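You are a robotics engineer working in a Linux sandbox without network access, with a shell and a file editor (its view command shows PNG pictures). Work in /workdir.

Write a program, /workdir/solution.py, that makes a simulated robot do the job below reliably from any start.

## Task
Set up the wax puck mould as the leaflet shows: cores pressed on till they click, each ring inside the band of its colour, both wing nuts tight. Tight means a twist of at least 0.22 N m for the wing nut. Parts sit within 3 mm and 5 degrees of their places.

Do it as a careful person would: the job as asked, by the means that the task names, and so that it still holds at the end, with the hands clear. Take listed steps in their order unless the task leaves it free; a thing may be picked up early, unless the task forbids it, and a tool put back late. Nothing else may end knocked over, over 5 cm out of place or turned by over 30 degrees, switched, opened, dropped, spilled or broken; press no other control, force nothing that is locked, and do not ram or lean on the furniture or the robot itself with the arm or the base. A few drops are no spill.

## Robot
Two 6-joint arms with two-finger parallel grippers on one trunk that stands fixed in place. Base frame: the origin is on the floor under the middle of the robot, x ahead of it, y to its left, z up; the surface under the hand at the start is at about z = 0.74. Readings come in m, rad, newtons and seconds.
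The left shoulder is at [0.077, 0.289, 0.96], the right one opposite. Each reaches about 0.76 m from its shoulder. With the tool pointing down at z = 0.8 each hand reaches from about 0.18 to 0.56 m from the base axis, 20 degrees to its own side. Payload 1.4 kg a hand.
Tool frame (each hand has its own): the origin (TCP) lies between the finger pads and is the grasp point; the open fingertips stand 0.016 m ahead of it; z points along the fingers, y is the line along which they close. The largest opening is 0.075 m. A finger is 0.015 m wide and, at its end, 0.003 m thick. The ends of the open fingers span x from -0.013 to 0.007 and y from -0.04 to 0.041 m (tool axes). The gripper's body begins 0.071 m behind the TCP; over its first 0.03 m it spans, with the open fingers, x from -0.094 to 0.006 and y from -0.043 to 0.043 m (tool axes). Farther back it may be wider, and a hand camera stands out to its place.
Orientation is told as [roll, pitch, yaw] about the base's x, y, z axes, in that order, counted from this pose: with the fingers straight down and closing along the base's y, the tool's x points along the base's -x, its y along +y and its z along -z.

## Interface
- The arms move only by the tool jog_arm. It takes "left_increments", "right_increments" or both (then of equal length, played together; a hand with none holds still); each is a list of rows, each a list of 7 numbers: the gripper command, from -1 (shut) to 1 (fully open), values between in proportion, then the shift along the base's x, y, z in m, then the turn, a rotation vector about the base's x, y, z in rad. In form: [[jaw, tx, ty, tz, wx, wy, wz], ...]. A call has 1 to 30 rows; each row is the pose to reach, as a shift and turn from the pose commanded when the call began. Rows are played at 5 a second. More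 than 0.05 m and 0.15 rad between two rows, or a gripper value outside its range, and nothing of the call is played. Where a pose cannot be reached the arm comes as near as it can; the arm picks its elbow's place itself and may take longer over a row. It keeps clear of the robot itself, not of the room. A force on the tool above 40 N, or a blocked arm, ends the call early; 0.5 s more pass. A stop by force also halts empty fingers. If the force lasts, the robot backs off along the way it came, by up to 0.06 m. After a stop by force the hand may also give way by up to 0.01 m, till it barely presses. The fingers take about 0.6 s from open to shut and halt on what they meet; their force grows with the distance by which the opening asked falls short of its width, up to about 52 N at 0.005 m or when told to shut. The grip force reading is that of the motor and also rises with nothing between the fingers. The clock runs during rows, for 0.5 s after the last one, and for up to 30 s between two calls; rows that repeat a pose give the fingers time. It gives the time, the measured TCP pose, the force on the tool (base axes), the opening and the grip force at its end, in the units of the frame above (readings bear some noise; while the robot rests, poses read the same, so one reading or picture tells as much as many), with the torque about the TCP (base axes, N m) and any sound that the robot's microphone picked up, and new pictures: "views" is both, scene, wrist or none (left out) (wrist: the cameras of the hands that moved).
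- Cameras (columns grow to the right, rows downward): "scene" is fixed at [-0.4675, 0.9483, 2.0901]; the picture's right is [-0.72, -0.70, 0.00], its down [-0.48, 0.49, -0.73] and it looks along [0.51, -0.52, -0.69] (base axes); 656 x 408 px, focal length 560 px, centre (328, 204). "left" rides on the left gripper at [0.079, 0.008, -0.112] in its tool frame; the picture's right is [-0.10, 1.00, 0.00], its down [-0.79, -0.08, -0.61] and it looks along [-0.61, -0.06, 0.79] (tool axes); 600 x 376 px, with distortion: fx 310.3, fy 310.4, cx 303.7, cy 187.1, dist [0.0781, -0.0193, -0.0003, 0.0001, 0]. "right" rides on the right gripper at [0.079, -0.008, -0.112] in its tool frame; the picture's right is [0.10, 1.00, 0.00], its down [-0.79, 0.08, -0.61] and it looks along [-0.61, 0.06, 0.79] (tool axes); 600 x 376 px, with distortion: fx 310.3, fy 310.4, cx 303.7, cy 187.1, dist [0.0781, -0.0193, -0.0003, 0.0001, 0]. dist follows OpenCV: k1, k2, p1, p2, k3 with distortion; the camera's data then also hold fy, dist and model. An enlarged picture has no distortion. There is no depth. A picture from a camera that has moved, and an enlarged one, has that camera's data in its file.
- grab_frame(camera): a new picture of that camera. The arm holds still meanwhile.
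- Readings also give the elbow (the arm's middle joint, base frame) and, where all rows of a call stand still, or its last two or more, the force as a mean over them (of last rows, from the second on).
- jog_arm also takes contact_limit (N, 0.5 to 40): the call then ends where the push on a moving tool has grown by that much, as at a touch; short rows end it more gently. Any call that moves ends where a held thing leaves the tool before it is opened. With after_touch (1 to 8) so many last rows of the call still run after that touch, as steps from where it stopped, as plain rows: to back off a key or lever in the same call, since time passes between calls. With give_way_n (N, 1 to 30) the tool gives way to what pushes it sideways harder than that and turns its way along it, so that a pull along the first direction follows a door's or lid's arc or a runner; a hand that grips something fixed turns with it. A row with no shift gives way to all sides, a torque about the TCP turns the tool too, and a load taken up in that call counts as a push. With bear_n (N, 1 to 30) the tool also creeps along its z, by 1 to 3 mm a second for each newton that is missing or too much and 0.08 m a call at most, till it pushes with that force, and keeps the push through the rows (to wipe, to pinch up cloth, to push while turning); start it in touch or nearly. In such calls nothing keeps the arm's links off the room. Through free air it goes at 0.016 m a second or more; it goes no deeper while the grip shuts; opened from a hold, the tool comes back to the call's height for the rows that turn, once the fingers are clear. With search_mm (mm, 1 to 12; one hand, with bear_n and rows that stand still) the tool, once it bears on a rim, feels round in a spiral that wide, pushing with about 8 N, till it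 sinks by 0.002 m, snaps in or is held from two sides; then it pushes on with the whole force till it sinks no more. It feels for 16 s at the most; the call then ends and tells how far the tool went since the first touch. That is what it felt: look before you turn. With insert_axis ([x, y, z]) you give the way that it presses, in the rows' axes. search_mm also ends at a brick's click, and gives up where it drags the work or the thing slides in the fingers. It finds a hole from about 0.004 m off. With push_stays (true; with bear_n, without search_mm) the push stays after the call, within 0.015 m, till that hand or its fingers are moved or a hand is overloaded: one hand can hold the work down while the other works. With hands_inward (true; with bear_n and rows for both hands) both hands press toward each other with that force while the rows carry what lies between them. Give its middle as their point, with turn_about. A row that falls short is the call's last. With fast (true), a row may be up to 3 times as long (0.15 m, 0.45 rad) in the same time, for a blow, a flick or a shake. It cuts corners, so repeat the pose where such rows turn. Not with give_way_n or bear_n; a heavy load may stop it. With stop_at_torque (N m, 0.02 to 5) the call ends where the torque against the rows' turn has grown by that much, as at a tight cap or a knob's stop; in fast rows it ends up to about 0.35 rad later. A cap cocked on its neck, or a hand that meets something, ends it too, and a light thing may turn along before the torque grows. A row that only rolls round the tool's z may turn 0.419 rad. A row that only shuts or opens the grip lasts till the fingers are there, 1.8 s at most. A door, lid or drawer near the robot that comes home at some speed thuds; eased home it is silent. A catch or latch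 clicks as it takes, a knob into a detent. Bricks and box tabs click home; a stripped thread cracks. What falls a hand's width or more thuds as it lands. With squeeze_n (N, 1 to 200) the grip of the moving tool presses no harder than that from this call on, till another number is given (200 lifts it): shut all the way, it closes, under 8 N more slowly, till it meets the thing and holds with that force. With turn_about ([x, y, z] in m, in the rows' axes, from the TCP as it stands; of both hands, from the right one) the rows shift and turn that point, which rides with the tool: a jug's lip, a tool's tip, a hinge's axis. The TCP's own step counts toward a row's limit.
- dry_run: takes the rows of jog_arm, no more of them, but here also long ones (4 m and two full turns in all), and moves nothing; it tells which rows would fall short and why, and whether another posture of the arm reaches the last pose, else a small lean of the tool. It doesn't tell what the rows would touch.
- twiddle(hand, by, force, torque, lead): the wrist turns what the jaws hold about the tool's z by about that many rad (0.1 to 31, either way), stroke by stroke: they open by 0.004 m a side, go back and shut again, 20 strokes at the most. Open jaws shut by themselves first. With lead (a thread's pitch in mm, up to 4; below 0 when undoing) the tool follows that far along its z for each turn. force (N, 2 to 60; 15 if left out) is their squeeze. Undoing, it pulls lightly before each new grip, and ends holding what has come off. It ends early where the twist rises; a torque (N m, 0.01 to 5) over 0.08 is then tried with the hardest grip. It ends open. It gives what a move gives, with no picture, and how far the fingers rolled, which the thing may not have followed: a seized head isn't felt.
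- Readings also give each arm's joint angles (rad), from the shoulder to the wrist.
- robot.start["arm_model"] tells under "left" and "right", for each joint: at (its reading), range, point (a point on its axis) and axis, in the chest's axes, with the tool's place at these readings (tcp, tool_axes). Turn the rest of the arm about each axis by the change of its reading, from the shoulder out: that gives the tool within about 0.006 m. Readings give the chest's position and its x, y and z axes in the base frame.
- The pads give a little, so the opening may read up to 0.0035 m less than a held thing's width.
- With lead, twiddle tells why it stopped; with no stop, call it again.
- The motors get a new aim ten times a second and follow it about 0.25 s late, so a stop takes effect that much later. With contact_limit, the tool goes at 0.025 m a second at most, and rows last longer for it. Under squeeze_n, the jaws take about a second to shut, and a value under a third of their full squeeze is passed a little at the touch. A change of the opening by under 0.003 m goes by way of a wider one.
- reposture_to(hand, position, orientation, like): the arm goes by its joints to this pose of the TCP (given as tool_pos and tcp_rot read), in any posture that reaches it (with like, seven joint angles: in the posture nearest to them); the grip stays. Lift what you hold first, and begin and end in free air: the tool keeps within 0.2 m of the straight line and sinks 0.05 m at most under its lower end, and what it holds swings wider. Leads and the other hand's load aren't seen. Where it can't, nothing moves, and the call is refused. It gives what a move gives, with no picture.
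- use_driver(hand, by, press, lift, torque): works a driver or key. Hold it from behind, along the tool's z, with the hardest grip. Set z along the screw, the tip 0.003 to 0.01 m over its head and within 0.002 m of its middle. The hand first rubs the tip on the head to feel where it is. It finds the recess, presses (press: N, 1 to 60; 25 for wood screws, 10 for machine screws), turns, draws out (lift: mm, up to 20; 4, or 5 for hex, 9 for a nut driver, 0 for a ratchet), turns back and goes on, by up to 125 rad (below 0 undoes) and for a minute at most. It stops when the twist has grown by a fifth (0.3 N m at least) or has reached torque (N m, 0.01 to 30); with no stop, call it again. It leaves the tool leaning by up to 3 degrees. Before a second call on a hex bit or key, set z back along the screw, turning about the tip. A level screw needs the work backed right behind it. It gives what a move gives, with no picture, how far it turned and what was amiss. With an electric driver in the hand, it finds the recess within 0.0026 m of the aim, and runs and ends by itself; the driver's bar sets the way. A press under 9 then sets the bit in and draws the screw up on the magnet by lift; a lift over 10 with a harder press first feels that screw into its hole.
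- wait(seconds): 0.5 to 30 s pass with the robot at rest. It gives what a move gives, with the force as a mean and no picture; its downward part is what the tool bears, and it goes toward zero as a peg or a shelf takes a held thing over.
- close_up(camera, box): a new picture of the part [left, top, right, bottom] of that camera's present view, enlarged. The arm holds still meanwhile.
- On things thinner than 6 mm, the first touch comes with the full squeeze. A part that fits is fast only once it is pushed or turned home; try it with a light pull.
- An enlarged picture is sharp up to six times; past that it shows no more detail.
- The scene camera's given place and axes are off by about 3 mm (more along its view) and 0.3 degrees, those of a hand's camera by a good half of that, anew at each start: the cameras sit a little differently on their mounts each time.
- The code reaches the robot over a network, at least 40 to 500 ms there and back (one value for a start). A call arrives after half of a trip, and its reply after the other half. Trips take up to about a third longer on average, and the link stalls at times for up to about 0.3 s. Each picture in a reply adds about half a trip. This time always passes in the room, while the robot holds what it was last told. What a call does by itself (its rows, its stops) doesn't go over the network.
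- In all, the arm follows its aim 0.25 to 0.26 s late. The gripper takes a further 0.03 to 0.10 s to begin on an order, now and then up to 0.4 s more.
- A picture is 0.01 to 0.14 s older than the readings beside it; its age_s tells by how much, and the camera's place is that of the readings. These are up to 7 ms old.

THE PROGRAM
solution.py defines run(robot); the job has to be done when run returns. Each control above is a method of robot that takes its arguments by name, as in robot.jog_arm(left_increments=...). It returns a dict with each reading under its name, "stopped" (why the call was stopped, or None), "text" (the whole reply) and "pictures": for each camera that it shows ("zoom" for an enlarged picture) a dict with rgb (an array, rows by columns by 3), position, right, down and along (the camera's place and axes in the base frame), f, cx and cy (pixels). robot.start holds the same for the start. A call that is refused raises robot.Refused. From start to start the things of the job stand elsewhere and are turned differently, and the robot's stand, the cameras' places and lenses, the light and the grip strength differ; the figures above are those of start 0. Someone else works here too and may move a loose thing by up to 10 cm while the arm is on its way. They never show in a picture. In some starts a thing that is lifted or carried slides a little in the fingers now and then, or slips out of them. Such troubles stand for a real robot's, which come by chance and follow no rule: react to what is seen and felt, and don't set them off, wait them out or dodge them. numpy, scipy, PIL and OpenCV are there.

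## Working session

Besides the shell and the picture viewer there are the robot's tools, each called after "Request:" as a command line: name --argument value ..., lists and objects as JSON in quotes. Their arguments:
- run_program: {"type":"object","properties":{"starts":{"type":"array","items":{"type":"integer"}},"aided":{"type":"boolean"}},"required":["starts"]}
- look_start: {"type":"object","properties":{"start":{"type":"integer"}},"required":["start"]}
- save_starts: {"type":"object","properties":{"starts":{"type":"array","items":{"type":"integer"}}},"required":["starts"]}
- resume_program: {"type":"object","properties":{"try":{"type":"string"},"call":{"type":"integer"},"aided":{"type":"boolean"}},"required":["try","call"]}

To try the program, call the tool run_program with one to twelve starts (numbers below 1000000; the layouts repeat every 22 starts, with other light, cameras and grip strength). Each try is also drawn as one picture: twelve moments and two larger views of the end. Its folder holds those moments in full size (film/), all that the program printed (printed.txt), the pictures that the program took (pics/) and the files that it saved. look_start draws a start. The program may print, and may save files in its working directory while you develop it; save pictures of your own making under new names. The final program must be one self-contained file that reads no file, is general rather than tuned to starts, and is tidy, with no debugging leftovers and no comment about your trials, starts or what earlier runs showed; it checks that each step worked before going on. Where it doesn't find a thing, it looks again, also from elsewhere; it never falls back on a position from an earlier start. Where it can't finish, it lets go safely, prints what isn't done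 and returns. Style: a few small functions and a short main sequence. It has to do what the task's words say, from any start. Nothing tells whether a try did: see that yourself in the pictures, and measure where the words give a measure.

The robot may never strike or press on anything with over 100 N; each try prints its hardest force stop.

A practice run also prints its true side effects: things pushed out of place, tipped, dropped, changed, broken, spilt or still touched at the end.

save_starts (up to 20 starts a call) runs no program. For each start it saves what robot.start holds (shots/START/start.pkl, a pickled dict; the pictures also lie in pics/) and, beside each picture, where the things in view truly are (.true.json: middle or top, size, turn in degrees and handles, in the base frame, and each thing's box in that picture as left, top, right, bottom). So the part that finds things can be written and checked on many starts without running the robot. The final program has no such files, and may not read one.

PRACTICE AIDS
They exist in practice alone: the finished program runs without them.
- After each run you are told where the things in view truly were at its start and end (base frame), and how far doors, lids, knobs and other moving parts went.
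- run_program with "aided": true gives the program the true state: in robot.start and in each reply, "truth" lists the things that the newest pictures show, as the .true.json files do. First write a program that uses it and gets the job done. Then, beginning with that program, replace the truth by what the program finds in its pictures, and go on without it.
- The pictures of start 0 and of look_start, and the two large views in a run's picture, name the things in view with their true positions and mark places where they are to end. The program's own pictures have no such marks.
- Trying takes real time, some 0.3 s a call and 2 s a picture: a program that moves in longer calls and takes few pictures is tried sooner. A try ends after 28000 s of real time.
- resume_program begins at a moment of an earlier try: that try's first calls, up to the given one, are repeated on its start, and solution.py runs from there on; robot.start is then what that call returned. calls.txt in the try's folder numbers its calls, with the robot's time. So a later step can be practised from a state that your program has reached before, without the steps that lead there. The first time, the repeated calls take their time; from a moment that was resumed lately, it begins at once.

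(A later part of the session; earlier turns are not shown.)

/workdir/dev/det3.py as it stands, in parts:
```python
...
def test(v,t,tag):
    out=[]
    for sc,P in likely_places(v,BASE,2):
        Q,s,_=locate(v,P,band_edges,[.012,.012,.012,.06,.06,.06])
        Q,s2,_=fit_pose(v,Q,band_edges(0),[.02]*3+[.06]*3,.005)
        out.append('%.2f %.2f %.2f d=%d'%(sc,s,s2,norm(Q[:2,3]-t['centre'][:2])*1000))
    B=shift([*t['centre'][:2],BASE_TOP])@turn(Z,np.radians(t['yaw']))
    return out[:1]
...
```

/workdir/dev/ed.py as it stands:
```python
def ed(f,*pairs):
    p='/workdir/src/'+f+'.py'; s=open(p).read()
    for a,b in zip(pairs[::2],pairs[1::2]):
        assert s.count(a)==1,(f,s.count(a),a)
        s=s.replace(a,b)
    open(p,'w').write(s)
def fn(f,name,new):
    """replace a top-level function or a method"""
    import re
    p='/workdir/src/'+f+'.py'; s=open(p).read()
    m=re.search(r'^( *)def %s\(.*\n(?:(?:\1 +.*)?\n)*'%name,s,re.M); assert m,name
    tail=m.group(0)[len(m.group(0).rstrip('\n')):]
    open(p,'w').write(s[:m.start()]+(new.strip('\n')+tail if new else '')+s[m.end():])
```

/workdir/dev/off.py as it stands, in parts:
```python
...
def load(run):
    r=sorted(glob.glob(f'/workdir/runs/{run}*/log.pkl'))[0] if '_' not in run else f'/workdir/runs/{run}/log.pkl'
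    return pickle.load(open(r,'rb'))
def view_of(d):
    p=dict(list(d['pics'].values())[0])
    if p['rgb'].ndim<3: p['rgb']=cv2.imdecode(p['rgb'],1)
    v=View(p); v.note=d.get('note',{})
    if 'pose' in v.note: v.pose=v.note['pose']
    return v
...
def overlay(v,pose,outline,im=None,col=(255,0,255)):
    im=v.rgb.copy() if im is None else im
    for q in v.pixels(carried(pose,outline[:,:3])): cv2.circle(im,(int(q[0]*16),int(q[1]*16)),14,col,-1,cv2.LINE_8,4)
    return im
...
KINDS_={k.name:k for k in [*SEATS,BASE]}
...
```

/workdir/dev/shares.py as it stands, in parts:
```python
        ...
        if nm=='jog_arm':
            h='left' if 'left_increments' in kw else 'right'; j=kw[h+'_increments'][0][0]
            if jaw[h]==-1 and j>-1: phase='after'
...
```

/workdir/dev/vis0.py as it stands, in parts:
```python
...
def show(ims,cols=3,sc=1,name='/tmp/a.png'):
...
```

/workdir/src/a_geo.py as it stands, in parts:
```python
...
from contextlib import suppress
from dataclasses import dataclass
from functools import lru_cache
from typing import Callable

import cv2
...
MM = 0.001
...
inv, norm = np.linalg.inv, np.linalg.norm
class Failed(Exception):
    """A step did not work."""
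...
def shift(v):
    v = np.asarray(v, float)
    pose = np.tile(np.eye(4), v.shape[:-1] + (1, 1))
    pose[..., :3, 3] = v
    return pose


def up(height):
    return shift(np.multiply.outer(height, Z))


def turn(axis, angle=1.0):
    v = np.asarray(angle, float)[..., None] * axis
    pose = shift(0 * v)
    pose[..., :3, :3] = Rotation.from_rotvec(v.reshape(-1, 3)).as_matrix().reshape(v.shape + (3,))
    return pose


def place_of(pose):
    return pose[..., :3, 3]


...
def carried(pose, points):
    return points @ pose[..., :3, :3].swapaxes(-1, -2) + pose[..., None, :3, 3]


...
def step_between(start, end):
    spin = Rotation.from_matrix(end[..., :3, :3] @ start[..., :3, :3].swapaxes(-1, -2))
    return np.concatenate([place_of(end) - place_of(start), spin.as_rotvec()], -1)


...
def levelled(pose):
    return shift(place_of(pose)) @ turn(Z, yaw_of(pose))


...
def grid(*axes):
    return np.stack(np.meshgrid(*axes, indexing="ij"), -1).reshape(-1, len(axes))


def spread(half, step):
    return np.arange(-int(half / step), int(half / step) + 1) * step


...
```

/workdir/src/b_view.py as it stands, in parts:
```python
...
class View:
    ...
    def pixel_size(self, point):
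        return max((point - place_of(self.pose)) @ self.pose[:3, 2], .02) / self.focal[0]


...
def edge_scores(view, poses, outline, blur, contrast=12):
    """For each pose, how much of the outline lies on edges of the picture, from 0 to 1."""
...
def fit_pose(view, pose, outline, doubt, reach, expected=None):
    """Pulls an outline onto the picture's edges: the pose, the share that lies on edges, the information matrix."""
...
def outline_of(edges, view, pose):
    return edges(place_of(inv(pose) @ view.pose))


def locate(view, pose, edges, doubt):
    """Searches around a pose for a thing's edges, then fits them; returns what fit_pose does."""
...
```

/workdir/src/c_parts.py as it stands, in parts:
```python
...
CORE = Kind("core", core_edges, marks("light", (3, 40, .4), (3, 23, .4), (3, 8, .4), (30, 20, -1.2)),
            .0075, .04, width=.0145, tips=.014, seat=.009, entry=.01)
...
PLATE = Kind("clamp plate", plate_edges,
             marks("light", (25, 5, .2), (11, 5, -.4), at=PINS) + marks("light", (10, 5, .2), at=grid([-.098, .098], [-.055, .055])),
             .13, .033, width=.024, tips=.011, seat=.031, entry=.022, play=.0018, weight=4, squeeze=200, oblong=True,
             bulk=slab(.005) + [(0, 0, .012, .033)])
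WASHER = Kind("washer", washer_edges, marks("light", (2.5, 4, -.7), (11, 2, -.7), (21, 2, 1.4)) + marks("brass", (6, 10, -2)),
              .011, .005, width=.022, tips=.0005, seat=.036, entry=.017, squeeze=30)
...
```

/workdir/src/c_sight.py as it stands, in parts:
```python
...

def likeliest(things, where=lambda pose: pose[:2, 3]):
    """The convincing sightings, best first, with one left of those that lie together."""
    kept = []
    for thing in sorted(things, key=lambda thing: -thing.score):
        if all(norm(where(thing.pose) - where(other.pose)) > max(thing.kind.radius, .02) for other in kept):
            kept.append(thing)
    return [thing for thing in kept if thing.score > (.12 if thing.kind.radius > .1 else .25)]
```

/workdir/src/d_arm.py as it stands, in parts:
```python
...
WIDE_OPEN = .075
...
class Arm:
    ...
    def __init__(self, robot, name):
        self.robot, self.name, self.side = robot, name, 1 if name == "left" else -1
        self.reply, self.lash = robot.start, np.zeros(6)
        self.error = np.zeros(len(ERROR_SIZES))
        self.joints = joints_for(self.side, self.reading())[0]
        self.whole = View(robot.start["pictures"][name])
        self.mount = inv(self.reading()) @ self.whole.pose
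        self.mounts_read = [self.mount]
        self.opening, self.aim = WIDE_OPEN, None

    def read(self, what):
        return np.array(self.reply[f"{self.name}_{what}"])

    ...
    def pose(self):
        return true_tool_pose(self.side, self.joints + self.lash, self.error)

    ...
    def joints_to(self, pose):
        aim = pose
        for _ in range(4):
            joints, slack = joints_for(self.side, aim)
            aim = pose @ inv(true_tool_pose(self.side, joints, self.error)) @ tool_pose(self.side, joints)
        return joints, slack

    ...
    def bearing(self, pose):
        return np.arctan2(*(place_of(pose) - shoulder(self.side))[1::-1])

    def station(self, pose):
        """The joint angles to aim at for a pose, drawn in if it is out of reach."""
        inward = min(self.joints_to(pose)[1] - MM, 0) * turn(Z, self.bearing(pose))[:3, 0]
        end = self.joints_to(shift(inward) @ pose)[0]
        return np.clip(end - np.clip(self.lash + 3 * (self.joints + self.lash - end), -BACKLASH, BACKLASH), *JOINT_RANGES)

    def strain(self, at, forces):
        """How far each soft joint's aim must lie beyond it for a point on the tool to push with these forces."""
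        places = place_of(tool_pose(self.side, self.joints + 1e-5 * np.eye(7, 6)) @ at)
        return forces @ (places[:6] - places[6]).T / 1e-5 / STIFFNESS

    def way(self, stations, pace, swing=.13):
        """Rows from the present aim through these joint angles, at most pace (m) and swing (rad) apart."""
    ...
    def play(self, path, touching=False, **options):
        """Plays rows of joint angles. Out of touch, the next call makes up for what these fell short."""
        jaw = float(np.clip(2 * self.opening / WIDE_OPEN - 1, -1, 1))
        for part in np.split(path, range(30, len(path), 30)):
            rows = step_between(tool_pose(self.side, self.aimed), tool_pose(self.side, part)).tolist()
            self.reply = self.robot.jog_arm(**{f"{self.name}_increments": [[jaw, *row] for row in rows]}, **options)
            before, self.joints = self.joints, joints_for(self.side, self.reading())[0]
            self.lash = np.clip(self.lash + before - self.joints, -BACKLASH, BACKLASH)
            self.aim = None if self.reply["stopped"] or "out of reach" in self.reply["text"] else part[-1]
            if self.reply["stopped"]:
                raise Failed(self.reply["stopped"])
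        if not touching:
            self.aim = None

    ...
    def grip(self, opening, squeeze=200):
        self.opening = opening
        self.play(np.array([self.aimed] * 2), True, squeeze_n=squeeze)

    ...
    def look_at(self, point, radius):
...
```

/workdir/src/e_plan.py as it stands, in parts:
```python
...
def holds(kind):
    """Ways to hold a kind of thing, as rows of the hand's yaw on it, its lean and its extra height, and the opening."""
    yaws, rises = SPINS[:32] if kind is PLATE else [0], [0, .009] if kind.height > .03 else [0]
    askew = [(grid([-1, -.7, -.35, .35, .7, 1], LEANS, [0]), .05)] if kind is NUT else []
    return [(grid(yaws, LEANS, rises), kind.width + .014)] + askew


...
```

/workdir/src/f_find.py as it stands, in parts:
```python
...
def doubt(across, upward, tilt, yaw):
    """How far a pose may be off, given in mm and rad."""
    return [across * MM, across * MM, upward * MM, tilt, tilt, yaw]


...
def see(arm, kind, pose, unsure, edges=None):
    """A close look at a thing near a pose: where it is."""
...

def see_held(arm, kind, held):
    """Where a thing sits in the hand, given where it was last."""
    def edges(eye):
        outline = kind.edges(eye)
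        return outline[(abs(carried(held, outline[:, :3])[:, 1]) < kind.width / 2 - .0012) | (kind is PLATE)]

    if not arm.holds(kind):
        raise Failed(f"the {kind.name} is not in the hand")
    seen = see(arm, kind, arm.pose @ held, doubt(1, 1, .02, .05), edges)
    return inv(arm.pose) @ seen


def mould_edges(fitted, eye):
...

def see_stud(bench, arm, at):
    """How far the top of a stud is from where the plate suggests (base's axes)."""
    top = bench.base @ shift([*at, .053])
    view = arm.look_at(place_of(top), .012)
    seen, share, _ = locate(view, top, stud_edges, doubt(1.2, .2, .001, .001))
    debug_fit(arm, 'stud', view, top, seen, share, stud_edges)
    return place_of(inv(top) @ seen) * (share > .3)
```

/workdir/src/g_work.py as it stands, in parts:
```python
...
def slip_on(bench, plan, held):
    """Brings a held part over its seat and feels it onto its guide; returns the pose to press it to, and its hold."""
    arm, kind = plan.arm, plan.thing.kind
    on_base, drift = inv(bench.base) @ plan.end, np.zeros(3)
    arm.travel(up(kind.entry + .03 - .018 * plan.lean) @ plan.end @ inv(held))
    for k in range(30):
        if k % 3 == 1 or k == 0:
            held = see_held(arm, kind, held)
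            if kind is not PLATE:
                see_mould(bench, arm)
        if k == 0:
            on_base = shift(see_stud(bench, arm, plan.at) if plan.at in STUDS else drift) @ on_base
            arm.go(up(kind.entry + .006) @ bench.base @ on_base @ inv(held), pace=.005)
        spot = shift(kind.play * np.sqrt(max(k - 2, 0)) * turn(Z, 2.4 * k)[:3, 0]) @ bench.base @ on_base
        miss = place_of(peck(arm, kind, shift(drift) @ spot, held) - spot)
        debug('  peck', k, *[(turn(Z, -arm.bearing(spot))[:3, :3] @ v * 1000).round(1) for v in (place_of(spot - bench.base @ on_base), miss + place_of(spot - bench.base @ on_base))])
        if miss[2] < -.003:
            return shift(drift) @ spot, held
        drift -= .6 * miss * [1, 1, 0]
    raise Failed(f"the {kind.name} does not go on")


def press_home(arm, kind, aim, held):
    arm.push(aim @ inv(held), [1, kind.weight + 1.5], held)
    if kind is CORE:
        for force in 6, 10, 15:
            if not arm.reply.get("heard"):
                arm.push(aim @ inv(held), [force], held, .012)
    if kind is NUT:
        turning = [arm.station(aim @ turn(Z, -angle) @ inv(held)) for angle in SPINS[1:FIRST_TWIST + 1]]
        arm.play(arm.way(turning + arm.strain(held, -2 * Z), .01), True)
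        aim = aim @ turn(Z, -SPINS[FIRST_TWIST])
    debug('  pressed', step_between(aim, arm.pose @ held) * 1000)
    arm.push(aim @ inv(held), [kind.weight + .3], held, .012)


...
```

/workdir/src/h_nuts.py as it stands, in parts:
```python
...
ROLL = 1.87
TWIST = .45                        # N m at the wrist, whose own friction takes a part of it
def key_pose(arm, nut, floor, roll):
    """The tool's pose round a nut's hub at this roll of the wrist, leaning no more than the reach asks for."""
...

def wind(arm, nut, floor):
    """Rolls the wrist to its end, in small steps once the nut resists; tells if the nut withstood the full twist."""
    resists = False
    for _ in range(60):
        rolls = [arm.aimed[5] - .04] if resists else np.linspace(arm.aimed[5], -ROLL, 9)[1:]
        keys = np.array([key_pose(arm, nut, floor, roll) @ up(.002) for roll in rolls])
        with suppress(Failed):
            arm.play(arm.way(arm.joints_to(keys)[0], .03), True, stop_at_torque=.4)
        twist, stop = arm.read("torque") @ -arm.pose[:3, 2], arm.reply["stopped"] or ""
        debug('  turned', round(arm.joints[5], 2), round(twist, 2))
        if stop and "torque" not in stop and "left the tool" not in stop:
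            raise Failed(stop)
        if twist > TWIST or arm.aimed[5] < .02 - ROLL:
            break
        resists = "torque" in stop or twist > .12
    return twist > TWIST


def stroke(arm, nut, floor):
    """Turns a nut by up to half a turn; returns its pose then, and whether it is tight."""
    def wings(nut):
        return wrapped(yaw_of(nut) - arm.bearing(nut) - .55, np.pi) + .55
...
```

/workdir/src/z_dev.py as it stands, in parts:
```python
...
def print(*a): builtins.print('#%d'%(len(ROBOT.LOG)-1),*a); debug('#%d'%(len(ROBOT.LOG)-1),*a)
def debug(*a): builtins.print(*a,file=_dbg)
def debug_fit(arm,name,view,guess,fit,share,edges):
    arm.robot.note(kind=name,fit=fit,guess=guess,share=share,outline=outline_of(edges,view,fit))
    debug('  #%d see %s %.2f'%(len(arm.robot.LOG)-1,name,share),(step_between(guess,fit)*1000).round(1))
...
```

```bash
cd /workdir/dev && python3 - <<'E'
from ed import *
# 1 wind
fn('h_nuts','wind','''
def wind(arm, nut, floor):
    """Rolls the wrist to its end, in small steps once the nut resists; tells if the nut withstood the full twist."""
    def rolled():
        return np.arctan2(*(turn(Z, arm.bearing(nut))[:3, 1] @ arm.pose[:3, :2] * [-1, 1]))

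    roll, resists = rolled(), False
    for _ in range(30):
        rolls = [roll - .05] if resists else np.linspace(roll, -ROLL, 9)[1:]
        keys = np.array([key_pose(arm, nut, floor, roll) @ up(.002) for roll in rolls])
        with suppress(Failed):
            arm.play(arm.way(arm.joints_to(keys)[0], .03), True, stop_at_torque=.4)
        twist, stop = arm.read("torque") @ -arm.pose[:3, 2], arm.reply["stopped"] or ""
        debug('  turned', round(rolls[-1], 2), round(rolled(), 2), round(twist, 2))
        if stop and "torque" not in stop and "left the tool" not in stop:
            raise Failed(stop)
        roll, resists = rolled() if stop else rolls[-1], "torque" in stop or twist > .12
        if twist > TWIST or roll < .15 - ROLL:
            break
    return twist > TWIST
''')
# 2 peck, 4 press
fn('d_arm','push','''
    def push(self, poses, downward, at=np.eye(4), pace=.005, sideways=(0,)):
        """Goes to a pose, or through several, and bears on it with each of these forces in turn."""
        forces = np.outer(downward, -Z) + np.outer(sideways, turn(Z, self.joints[0])[:3, 1])
        stations = [self.station(pose) for pose in poses.reshape(-1, 4, 4)]
        self.play(self.way(stations + self.strain(at, forces), pace), True)
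''')
ed('d_arm','''            self.aim = None if self.reply["stopped"]''','''            self.sound = self.reply.get("heard") or self.sound
            self.aim = None if self.reply["stopped"]''',
'self.opening, self.aim = WIDE_OPEN, None','self.opening, self.aim, self.sound = WIDE_OPEN, None, ""',
'''        self.opening = opening
        self.play(np''','''        self.opening, self.sound = opening, ""
        self.play(np''')
E
python3 - <<'E'
import pickle
L=pickle.load(open('/workdir/runs/032_start1/log.pkl','rb'))
print(repr(L[238][2]['heard']), L[238][2]['text'][-300:]); print(repr(L[243][2]['heard']),L[243][2]['text'][-200:])
print(L[66][2]['text'][-200:], L[67][2].get('heard'))
E
grep -h "peck" /workdir/runs/032_start4/debug.txt | sed -n 10,40p;  grep -h "peck" /workdir/runs/031_start16/debug.txt | sed -n 1,45p
```

```text
'snap' p_force: 0.1
right_joint angles: [-0.976, -0.047, 0.0, 1.831, 1.328, 1.477, -0.131]
right_elbow: [0.0644, -0.304, 1.222]
left joints allow a turn about the tool's z of: [2.094, -1.92]
chest position: [0.0002, 0.0001, 0.9601]
chest axes: [[1.0, 0.0, 0.0], [0.0, 1.0, 0.0], [0.0, 0.0, 1.0]]
heard: snap
'pop' .222]
left joints allow a turn about the tool's z of: [2.094, -1.92]
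chest position: [0.0002, 0.0001, 0.9601]
chest axes: [[1.0, 0.0, 0.0], [0.0, 1.0, 0.0], [0.0, 0.0, 1.0]]
heard: pop
stops so far: 1
osition: [0.0002, 0.0001, 0.9601]
chest axes: [[1.0, 0.0, 0.0], [0.0, 1.0, 0.0], [0.0, 0.0, 1.0]]
stopped in row 8 (left hand): the held thing left the tool; the commanded pose is now the measured one None
  peck 0 [0. 0. 0.] [-1.4 -0.5 -1.4]
  peck 1 [0. 0. 0.] [-0.2  1.4 -0.5]
  peck 2 [0. 0. 0.] [ 0.8 -0.6 -1.1]
  peck 3 [0.8 0.5 0. ] [ 0.2  0.1 -0.6]
  peck 4 [-1.4  0.2  0. ] [-0.9  0.1 -0.9]
  peck 5 [ 1.1 -1.4  0. ] [ 0.4 -0.2 -0.6]
  peck 6 [0.2 2.  0. ] [-0.1  1.3 -0.7]
  peck 7 [-1.6 -1.5  0. ] [-0.3 -0.  -0.4]
  peck 8 [2.4 0.  0. ] [ 1.9 -0.3 -0.4]
  peck 9 [-2.   1.8  0. ] [-0.9 -0.4 -0.4]
  peck 10 [ 0.3 -2.8  0. ] [-0.1 -1.4 -0.6]
  peck 11 [1.8 2.4 0. ] [ 2.1  2.1 -0.6]
  peck 12 [-3.1 -0.6  0. ] [-3.3 -0.4 -0.5]
  peck 13 [ 2.8 -1.7  0. ] [ 0.4 -1.9 -4.1]
  peck 0 [0. 0. 0.] [ 1.1 -0.2 -0. ]
  peck 1 [0. 0. 0.] [-0.3  0.   0.5]
  peck 2 [0. 0. 0.] [-1.3  0.9 -7.9]
  peck 0 [0. 0. 0.] [-1.9 -0.7 -9.8]
  peck 0 [0. 0. 0.] [-0.7 -0.8 -0. ]
  peck 1 [0. 0. 0.] [ 1.1 -0.   0.1]
  peck 2 [0. 0. 0.] [1.4 1.1 0.2]
  peck 3 [0.7 0.7 0. ] [0.8 0.3 0.1]
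  peck 4 [-1.4 -0.1  0. ] [-1.3 -0.4 -2.3]
  peck 5 [ 1.3 -1.1  0. ] [-1.1 -0.9 -3.7]
  peck 0 [0. 0. 0.] [-2.3  0.7  0.3]
  peck 1 [0. 0. 0.] [-1.7 -0.8  0.3]
  peck 2 [0. 0. 0.] [-0.  -2.3 -4.1]
  peck 0 [0. 0. 0.] [ 1.9 -1.  -0.2]
  peck 1 [0. 0. 0.] [-1.3 -1.  -8.7]
  peck 0 [0. 0. 0.] [-1.4  1.1 -9.2]
  peck 0 [0. 0. 0.] [-0.4  0.3 -2.7]
  peck 0 [0. 0. 0.] [-0.3  0.7 -0.4]
  peck 1 [-0.  0.  0.] [-0.6 -2.1 -8.3]
  peck 0 [0. 0. 0.] [ 0.7 -1.  -0.5]
  peck 1 [-0.  0.  0.] [ 0.4 -0.6 -0.9]
  peck 2 [ 0.  -0.5  0. ] [ 0.5 -1.2 -0.9]
  peck 3 [0.4 0.6 0. ] [-0.7 -0.4 -0.5]
  peck 4 [-0.9 -0.2  0. ] [-1.3  0.1 -1. ]
  peck 5 [ 0.8 -0.5  0. ] [ 0.8  0.7 -0.7]
  peck 6 [-0.3  1.1  0. ] [ 0.8  1.  -0.6]
  peck 7 [-0.6 -1.1  0. ] [ 0.7  0.7 -0.4]
  peck 8 [1.2 0.5 0. ] [ 1.1 -0.4 -0.6]
  peck 9 [-1.3  0.5  0. ] [-1.9  0.8 -9.8]
  peck 0 [0. 0. 0.] [-1.3  1.1 -8.6]
  peck 0 [0. 0. 0.] [-0.4 -0.1 -0.4]
  peck 1 [-0.  0.  0.] [-1.9  1.5 -5.8]
  peck 0 [0. 0. 0.] [-0.4 -0.4 -1.3]
  peck 1 [-0.  0.  0.] [ 0.2  0.4 -4.9]
  peck 0 [0. 0. 0.] [-1.8  1.4 -1.1]
  peck 1 [-0.  0.  0.] [-0.4  0.9 -6.5]
  peck 0 [0. 0. 0.] [ 0.1  1.1 -0. ]
  peck 1 [-0.  0.  0.] [-1.5 -0.4 -8.3]
  peck 0 [0. 0. 0.] [-0.3  0.  -8.4]
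  peck 0 [0. 0. 0.] [-1.3 -0.9 -3.8]
  peck 0 [0. 0. 0.] [-0.3 -0.5 -0.8]
  peck 1 [-0.  0.  0.] [ 0.1 -1.  -0.3]
  peck 2 [ 0.1 -1.   0. ] [-0.  -0.9 -0.5]
  peck 3 [0.9 1.1 0. ] [ 0.3  0.2 -0.9]
  peck 4 [-1.7 -0.3  0. ] [-0.6  0.3 -0.8]
  peck 5 [ 1.7 -1.1  0. ] [ 1.5 -1.1 -0.6]
  peck 6 [-0.6  2.2  0. ] [-0.8  1.4 -0.9]
  peck 7 [-1.1 -2.2  0. ] [-1.2 -0.9 -1. ]
  peck 8 [2.5 0.9 0. ] [ 1.9 -0.3 -0.8]
  peck 9 [-2.6  1.1  0. ] [-1.3  1.2 -0.7]
  peck 0 [0. 0. 0.] [-2.9  0.9 -1. ]
  peck 1 [-0.  0.  0.] [-2.7  0.5 -8. ]
  peck 0 [0. 0. 0.] [-0.6 -0.4 -1.6]
  peck 1 [-0.  0.  0.] [-0.3 -1.4 -1. ]
  peck 2 [ 0.1 -1.   0. ] [-0.  -1.7 -1. ]
  peck 3 [0.9 1.1 0. ] [ 0.2 -0.1 -1.2]
  peck 4 [-1.7 -0.3  0. ] [-2.1  1.4 -9. ]
  peck 0 [0. 0. 0.] [ 1.   0.3 -0.1]
  peck 1 [-0.  0.  0.] [-0.4 -1.8 -6.8]
  peck 0 [0. 0. 0.] [-1.5  0.4 -1.4]
  peck 1 [-0.  0.  0.] [-1.9 -0.6 -2.4]
  peck 2 [ 0.2 -1.8  0. ] [-1.4 -0.7 -2.7]
```

```bash
cd /workdir/dev && python3 - <<'E'
from ed import *
fn('g_work','peck','''
def peck(arm, kind, aim, held, force):
    """Touches a held part down on its guide with a slight wiggle; returns its pose, less the guide's height."""
    heights = kind.entry + np.array([1.5, -3.5, -3.5, -3.5, -3.5]) * MM
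    arm.push(up(heights) @ aim @ inv(held), [-1.5] + 4 * [force], held, .005, [0, 0, 1.5, -1.5, 0])
    return up(-kind.entry) @ arm.pose @ held
''')
ed('g_work','''        spot = shift(kind.play * np.sqrt(max(k - 2, 0)) * turn(Z, 2.4 * k)[:3, 0]) @ bench.base @ on_base
        miss = place_of(peck(arm, kind, shift(drift) @ spot, held) - spot)
''','''        spiral = kind.play * np.sqrt(max(k - 2, 0)) * turn(Z, 2.4 * k)[:3, 0] * [1 + plan.lean ** 2, 1, 1]
        spot = shift(turn(Z, arm.joints[0])[:3, :3] @ spiral) @ bench.base @ on_base
        miss = place_of(peck(arm, kind, shift(drift) @ spot, held, 1.5 + k / 20) - spot)
''')
ed('g_work','''    arm.push(aim @ inv(held), [1, kind.weight + 1.5], held)
    if kind is CORE:
        for force in 6, 10, 15:
            if not arm.reply.get("heard"):
                arm.push(aim @ inv(held), [force], held, .012)
''','''    arm.push(aim @ inv(held), [1, kind.weight + 1.5], held)
    if kind is CORE:
        for force in 4, 7, 11, 15:
            if "snap" not in arm.sound:
                with suppress(Failed):
                    arm.push(aim @ inv(held), [force], held, .012)
        if "snap" not in arm.sound:
            raise Failed("the core does not click")
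''')
fn('f_find','see_stud','''
def see_stud(bench, arm, at):
    """How far the top of a stud is from where the plate suggests (base's axes)."""
    top = guess = bench.base @ shift([*at, .053])
    view, across = arm.look_at(place_of(top) - .007 * Z, .02), 1.2
    for edges, below, least in [(washer_edges, .017, .35), (stud_edges, 0, .55)][(WASHER, at) not in bench.fitted:]:
        seen, share, _ = locate(view, guess @ up(-below), edges, doubt(across, .2, .001, .001))
        debug_fit(arm, 'stud', view, guess @ up(-below), seen, share, edges)
        if share > least:
            guess, across = seen @ up(below), .5
    return place_of(inv(top) @ guess)
''')
fn('f_find','see_held','''
def see_held(arm, kind, held):
    """Where a thing sits in the hand, given where it was last."""
    def edges(eye):
        outline = kind.edges(eye)
        x, y, z = carried(held, outline[:, :3]).T
        return outline[(abs(y) < kind.width / 2 - .0012) | (x > .009) | (z > .018) | (kind is PLATE)]

    if not arm.holds(kind):
        raise Failed(f"the {kind.name} is not in the hand")
    return inv(arm.pose) @ see(arm, kind, arm.pose @ held, doubt(1, 1, .02, .05), edges)
''')
E
cat > t1.py <<'E'
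from off import *
# held fits: old vs new filter, against the logged fit
import collections
D=collections.defaultdict(list)
for r in sorted(glob.glob('/workdir/runs/032_start[2479]/log.pkl')):
    L=pickle.load(open(r,'rb')); jaw={'left':1,'right':1}
    for k,(nm,kw,d) in enumerate(L):
        if nm=='jog_arm':
            h='left' if 'left_increments' in kw else 'right'; jaw[h]=kw[h+'_increments'][0][0]
        n=d.get('note',{})
        if 'share' in n and jaw[n['arm']]==-1 and n['kind'] in KINDS_:
            kind=KINDS_[n['kind']]; held=inv(n['tool'])@n['guess']; v=view_of(d)
            def edges(eye):
                outline = kind.edges(eye)
                x, y, z = carried(held, outline[:, :3]).T
                return outline[(abs(y) < kind.width / 2 - .0012) | (x > .009) | (z > .018) | (kind is PLATE)]
            p,s,_=locate(v,n['guess'],edges,doubt(1,1,.02,.05 if kind.oblong else .03))
            st=step_between(n['fit'],p)*1000
            D[kind.name].append([n['share'],s,norm(st[:3]),norm(st[3:5]),abs(st[5]),len(n['outline']),len(outline_of(edges,v,p))])
for k in D: print(k,len(D[k]),np.mean(D[k],0),np.max(D[k],0)[2:5],np.min(D[k],0)[:2])
E
python3 t1.py
```

```text
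disc 37 [  0.98   0.98   0.02   0.25   0.21 130.59 134.14] [0.08 0.83 1.03] [0.93 0.93]
core 61 [ 0.88  0.86  0.53 16.    0.41 47.41 72.59] [ 1.68 37.77  1.77] [0.65 0.61]
orange ring 28 [  0.88   0.87   0.39   1.38   0.49  87.18 103.  ] [ 1.43 10.73  1.44] [0.58 0.49]
teal ring 26 [  0.85   0.86   0.27   1.53   0.51  88.31 101.77] [ 3.05 19.25  2.04] [0.37 0.34]
clamp plate 9 [  0.6    0.6    0.01   0.08   0.07 256.   256.  ] [0.03 0.18 0.17] [0.49 0.51]
washer 18 [  0.81   0.8    0.03   0.36   0.07 208.72 209.89] [0.07 1.17 0.29] [0.65 0.64]
wing nut 31 [  0.72   0.73   0.32   2.81   2.97 141.03 139.55] [ 3.38 13.52 33.66] [0.52 0.53]
```

```bash
cd /workdir/dev && cat bias.py; cat > t2.py <<'E'
from off import *
L=load('032_start9'); ims=[]
ks=[k for k,(nm,kw,d) in enumerate(L) if d.get('note',{}).get('kind')=='core' and len(d['note']['outline'])<60]
for k in ks[:1]+ks[5:6]+ks[-8::2]:
    d=L[k][2]; n=d['note']; kind=CORE; held=inv(n['tool'])@n['guess']; v=view_of(d)
    def edges(eye):
        outline = kind.edges(eye)
        x, y, z = carried(held, outline[:, :3]).T
        return outline[(abs(y) < kind.width / 2 - .0012) | (x > .009) | (z > .018) | (kind is PLATE)]
    p,s,_=locate(v,n['guess'],edges,doubt(1,1,.02,.03))
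    print(k,s,step_between(n['fit'],p)*1000)
    ims.append(overlay(v,p,outline_of(edges,v,p)).astype(np.uint8))
show(ims,3,.8)
E
python3 t2.py
```

```text
from off import *
import re
TN={'disc':'stamp disc','core':'mould core','orange ring':'mould ring','teal ring':'mould ring','washer':'thick washer','wing nut':'wing nut','clamp plate':'clamp plate'}
def rows(run):
    L=load(run); txt=open(f'/workdir/runs/{run}/debug.txt').read()
    base=[t for t in L[0][2]['truth'] if t['name']=='mould base'][0]
    for k in range(len(L)-3):
        n0,n1,n2=[L[k+i][2].get('note',{}) for i in range(3)]
        if n0.get('kind') in TN and n1.get('kind')=='mould':
            kind=KINDS_[n0['kind']]; tr=L[k+1][2].get('truth') or []
            base=([t for t in tr if t['name']=='mould base']+[base])[0]
            c=[t for t in tr+(L[k][2].get('truth') or []) if t['name']==TN[kind.name]]
            if not c: continue
            est=place_of(n0['fit']@up(kind.height/2)); t=min(c,key=lambda t:norm(est-t['centre']))
            B=shift([*base['centre'][:2],BASE_TOP])@turn(Z,np.radians(base['yaw'])); E=n1['fit']
            if B[:3,0]@E[:3,0]<0: B=B@turn(Z,np.pi)
            sv=place_of(n2['fit']-n2['guess']) if n2.get('kind')=='stud' else np.zeros(3)
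            err=place_of(B@inv(E)@shift(est-sv))-t['centre']
            yaw=np.arctan2(n0['tool'][1,1],n0['tool'][0,1])-np.pi/2; R=turn(Z,-yaw)[:3,:3]
            seg=txt.split('#%d see mould'%(k+1))[1]; seg=re.split(r'see (?!stud)|pressed|Setback',seg)[0]; pk=re.findall(r'peck.*\[(.*)\]',seg)
            last=R@np.array(pk[-1].split(),float) if pk else np.zeros(3)
            yield kind.name[-4:],np.pi-tilt_of(n0['tool']),run[4:],k,n0['arm'][0],R@err*1000,len(pk),last,n0['share']
if __name__=='__main__':
    np.set_printoptions(precision=1)
    R=[r for a in sys.argv[1:] for p in sorted(glob.glob(f'/workdir/runs/{a}*/log.pkl')) for r in rows(p.split('/')[-2])]
    for r in sorted(R,key=lambda r:r[:2]): print('%s %.2f %s #%d %s'%r[:5],r[5],r[6],r[7][:2],'%.2f'%r[8])
171 0.7948717948717948 [-0.49  0.14  0.06 24.5  23.85 -0.28]
193 0.6756756756756757 [-0.35 -0.14  0.06 -4.82 13.65 -0.21]
368 0.68 [ 0.11 -0.01  0.   20.2  14.85  0.28]
391 0.975 [ -0.57  -0.04   0.6    4.9  -24.44   0.6 ]
411 0.9027777777777778 [-0.31  0.06  0.6  -0.57 -7.25  1.05]
438 0.927536231884058 [-0.25  0.04  0.53  0.32 -5.06 -0.53]
```

View /tmp/a.png

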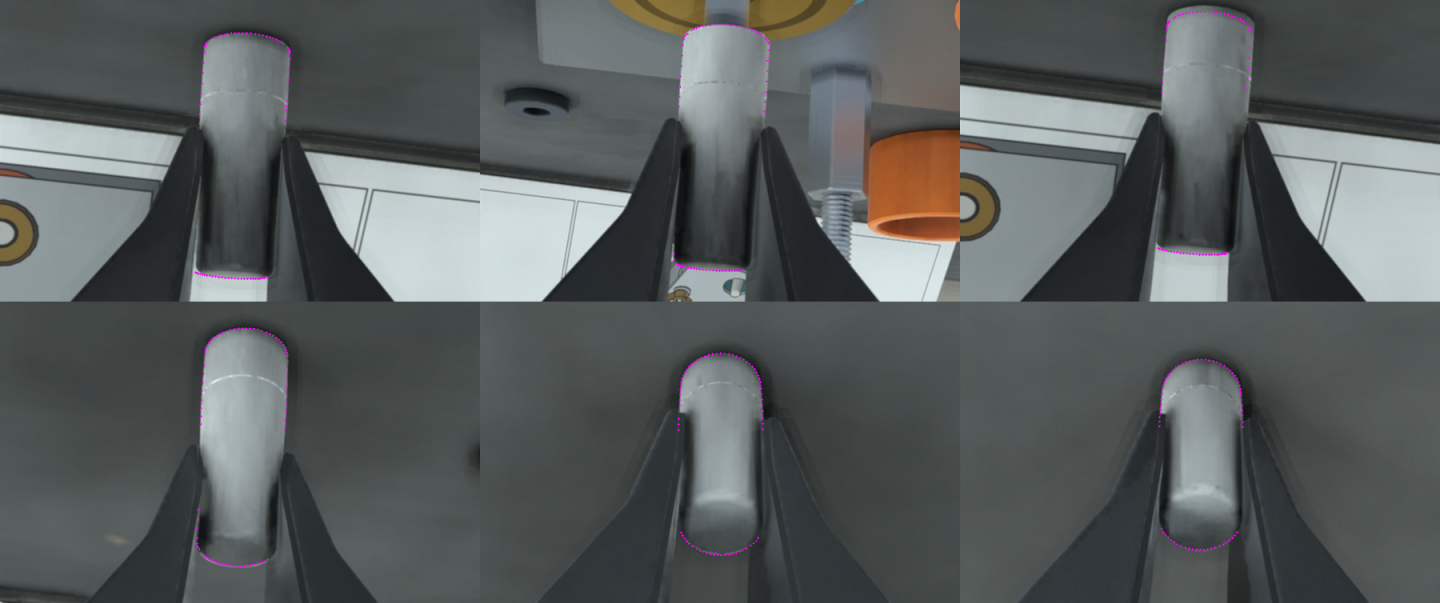

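```bash
cd /workdir/dev && python3 - <<'E'
from ed import *
fn('b_view','locate','''
def locate(view, guesses, edges, doubt):
    """Searches around a pose, or around several, for a thing's edges, then fits them; returns what fit_pose does."""
    guesses, doubt = guesses.reshape(-1, 4, 4), np.array(doubt)
    sight, size = place_of(guesses[0] - view.pose), view.pixel_size(place_of(guesses[0]))
    step = max(doubt[0] / (5 if len(guesses) == 1 else 2.5), 1.5 * size, .4 * MM)
    cells = grid(spread(2.5 * doubt[0], step), spread(2.5 * doubt[0], step), spread(2 * doubt[2], 1.9 * doubt[2]))
    steps = cells @ np.vstack([view.pose[:3, :2].T if doubt[0] <= doubt[2] else [X, Y], sight / norm(sight)])
    found = []
    for guess, spin in product(guesses, turn(Z, spread(min(2 * doubt[5], np.pi / 2), .08))):
        poses = shift(steps) @ guess @ spin
        scores = edge_scores(view, poses, outline_of(edges, view, guess @ spin)[::2], max(step / size / 1.5, 1))
        scores -= .004 * ((steps / doubt[:3]) ** 2).sum(1)
        found.append((scores.max(), poses[scores.argmax()], guess))
    best = sorted(found, key=lambda row: -row[0])[:len(guesses) // 25 + 1]
    fits = [fit_pose(view, pose, outline_of(edges, view, pose), doubt, 2 * step, guess) for _, pose, guess in best]
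    return max(fits, key=lambda fit: fit[1])
''')
ed('a_geo','from functools import lru_cache\n','from functools import lru_cache\nfrom itertools import product\n','import dataclass\n','import dataclass, replace\n')
ed('c_sight','''def likeliest(''','''def tumbled(view, kind, pose):
    """Locates a thing near a pose, however it may be tilted."""
    middle = up(kind.height / 2)
    tilts = grid(spread(10, 1), spread(10, 1), [0]) * .0045 / max(kind.radius, kind.height / 2)
    guesses = levelled(pose @ middle) @ turn(tilts[norm(tilts, axis=1) < 2.1]) @ inv(middle)
    rough = locate(view, guesses, kind.edges, doubt(6, 12, .15, .039))[0]
    return locate(view, rough, kind.edges, doubt(1, 3, .05, .1 if kind.oblong else .039))


def likeliest(''')
E
cat > t3.py <<'E'
from off import *
import collections
D=collections.defaultdict(list)
for r in sorted(glob.glob('/workdir/runs/032_start[5279]/log.pkl'))+['/workdir/runs/032_start12/log.pkl','/workdir/runs/031_start21/log.pkl','/workdir/runs/032_start1/log.pkl']:
    L=pickle.load(open(r,'rb')); jaw={'left':1,'right':1}
    for k,(nm,kw,d) in enumerate(L):
        if nm=='jog_arm':
            h='left' if 'left_increments' in kw else 'right'; jaw[h]=kw[h+'_increments'][0][0]
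        n=d.get('note',{})
        if 'share' in n and jaw[n['arm']]==-1 and n['kind'] in KINDS_:
            kind=KINDS_[n['kind']]; held=inv(n['tool'])@n['guess']; v=view_of(d)
            def edges(eye):
                outline = kind.edges(eye)
                x, y, z = carried(held, outline[:, :3]).T
                return outline[(abs(y) < kind.width / 2 - .0012) | (x > .009) | (z > .018) | (kind is PLATE)]
            db=doubt(1,1,.02,.05 if kind.oblong else .03)
            p,s,_=locate(v,n['guess'],edges,db); p2,s2,_=locate(v,p,edges,db)
            st=step_between(p,p2)*1000
            if s2>s+.1 or s<.45: print(r.split('/')[-2],k,kind.name,'%.2f %.2f'%(s,s2),(step_between(n['guess'],p)*1000).round(0),st.round(1))
            D[kind.name].append([s,s2,norm(st[:3]),norm(st[3:5]),abs(st[5])])
for k in D: print(k,len(D[k]),np.mean(D[k],0),np.max(D[k],0)[2:5],np.min(D[k],0)[:2])
E
python3 t3.py
```

```text
032_start2 275 orange ring 0.49 0.72 [-1.  2.  3. -2. -6. -0.] [ 2.8 -1.3  0.7  4.2  3.6  0.2]
032_start5 328 orange ring 0.60 0.84 [  1.   1.   1. -11.   2.   1.] [ 0.2  0.6  1.   3.8  2.3 -1.5]
032_start7 372 teal ring 0.34 0.85 [ -0.  -0.  -2.   8. -12.  -2.] [ 0.1  0.1 -3.3  5.5 -0.5 -0.2]
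032_start9 193 core 0.68 0.81 [-0. -0. -0.  2.  9. -0.] [-0.6 -0.1  0.1 -5.8 23.8  0. ]
032_start9 315 core 0.68 0.81 [ -0.  -0.  -0. -14.  16.  -0.] [-0.3 -0.1 -0.  -7.  26.8 -1.2]
032_start9 371 core 0.73 0.84 [ -3.  -1.   0.  16. -17.  -0.] [-0.4  0.   0.1  0.8  8.5  0.3]
032_start12 345 teal ring 0.54 0.73 [ 0.  0.  3. 15. -4.  0.] [ -0.2   0.7   1.  -13.1   1.7   0.7]
032_start12 399 clamp plate 0.36 0.36 [-0. -0. -1.  4.  7. 20.] [ 0.  -0.   0.   0.   0.2  0.1]
032_start12 466 wing nut 0.54 0.66 [ -0.   1.   2.  -7.  -6. -54.] [  -0.1    0.     0.     4.     6.3 -109.7]
031_start21 123 disc 0.25 0.31 [1. 1. 1. 5. 1. 0.] [-0.2  0.2  0.5 -7.1 -5.3 -0.1]
031_start21 326 orange ring 0.70 0.91 [  1.  -1.   3.  -9. -12.   2.] [ 0.3 -0.2  0.1 10.  12.2  0.5]
032_start1 418 orange ring 0.39 0.60 [ 0.  1. -1.  4.  2. -0.] [-0.   0.1 -3.4  3.4  1.5  0.9]
disc 73 [0.96 0.96 0.02 0.22 0.01] [0.6  8.88 0.12] [0.25 0.31]
core 87 [ 0.88  0.89  0.34 11.55  0.27] [ 3.35 38.13  1.68] [0.61 0.68]
orange ring 36 [0.89 0.91 0.23 0.87 0.11] [ 3.43 15.77  1.51] [0.39 0.6 ]
teal ring 30 [0.86 0.88 0.17 0.72 0.07] [ 3.35 13.2   0.68] [0.34 0.47]
clamp plate 10 [0.58 0.58 0.02 0.12 0.07] [0.05 0.37 0.29] [0.36 0.36]
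washer 26 [0.82 0.82 0.11 0.55 0.01] [0.79 3.28 0.06] [0.64 0.63]
wing nut 37 [0.72 0.73 0.16 3.54 4.9 ] [  1.27  38.78 109.68] [0.51 0.48]
```

```bash
cd /workdir/dev && sed -e 's/p,s,_=locate(v,n\[.guess.\],edges,db); p2,s2,_=locate(v,p,edges,db)/p,s,_=locate(v,locate(v,n["guess"],edges,db)[0],edges,db); p2,s2,_=locate(v,locate(v,n["guess"],edges,doubt(2.5,2.5,.04,.1 if kind is NUT else .03))[0],edges,db)/' -e 's/if s2>s+.1 or s<.45/if abs(s2-s)>.1 or s<.45 or norm(st[:3])>1.3/' t3.py > t4.py && python3 t4.py
```

```text
032_start5 328 orange ring 0.84 0.98 [ 1.  2.  2. -7.  4. -1.] [-0.1 -0.4  0.6 11.  -6.2  1.2]
032_start9 290 core 0.80 0.82 [-1.  0.  0. -5.  9. -0.] [-1.6 -0.3  0.3 -2.9 64.2 -0.7]
032_start9 295 core 0.68 0.82 [ -1.   0.   0. -10.  25.  -0.] [-1.3 -0.3  0.3  4.5 51.8 -1.2]
032_start9 305 core 0.72 0.78 [ -1.  -0.   0. -25.  30.  -0.] [-1.3 -0.3  0.3  1.7 48.6 -0.7]
032_start9 371 core 0.84 0.86 [-3. -1.  0. 17. -9. -0.] [ -1.4  -0.4   0.2 -17.   65.4  -0.2]
032_start9 677 wing nut 0.68 0.64 [ -0.  -0.   1. -39.  -9.  -4.] [-1.5  0.3  1.6 30.  46.5 13. ]
032_start12 399 clamp plate 0.36 0.62 [-0. -0. -1.  4.  7. 20.] [-0.4  0.1 -4.3  5.   1.5  9.7]
032_start12 465 wing nut 0.48 0.41 [ 1.  0.  2. -5.  1.  2.] [  -2.8   -0.9    1.3  -10.1    5.2 -247.3]
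031_start21 123 disc 0.31 0.99 [ 0.  1.  2. -2. -4. -0.] [ 0.2 -0.2 -7.3  3.9  5.   0. ]
031_start21 302 core 0.81 0.93 [ 1. -0.  1. -8.  1.  1.] [ -0.3   0.2   0.7   9.7 -10.3  -0.9]
032_start1 418 orange ring 0.60 0.62 [ 0.  1. -5.  7.  4.  0.] [ 0.1 -0.  -2.3  5.4  2.2 -1.7]
disc 73 [0.96 0.97 0.1  0.11 0.13] [7.3  6.34 1.19] [0.31 0.77]
core 87 [ 0.89  0.9   0.37 16.37  0.45] [ 1.63 84.11  2.21] [0.68 0.76]
orange ring 36 [0.91 0.92 0.09 0.56 0.58] [ 2.31 12.63  2.56] [0.6  0.62]
teal ring 30 [0.88 0.88 0.03 0.09 0.52] [0.67 1.07 5.97] [0.47 0.47]
clamp plate 10 [0.58 0.61 0.43 0.53 0.98] [4.28 5.19 9.71] [0.36 0.5 ]
washer 26 [0.82 0.82 0.01 0.06 0.06] [0.09 0.34 0.33] [0.63 0.63]
wing nut 37 [0.73 0.73 0.3  5.33 7.48] [  3.23  55.3  247.28] [0.48 0.41]
```

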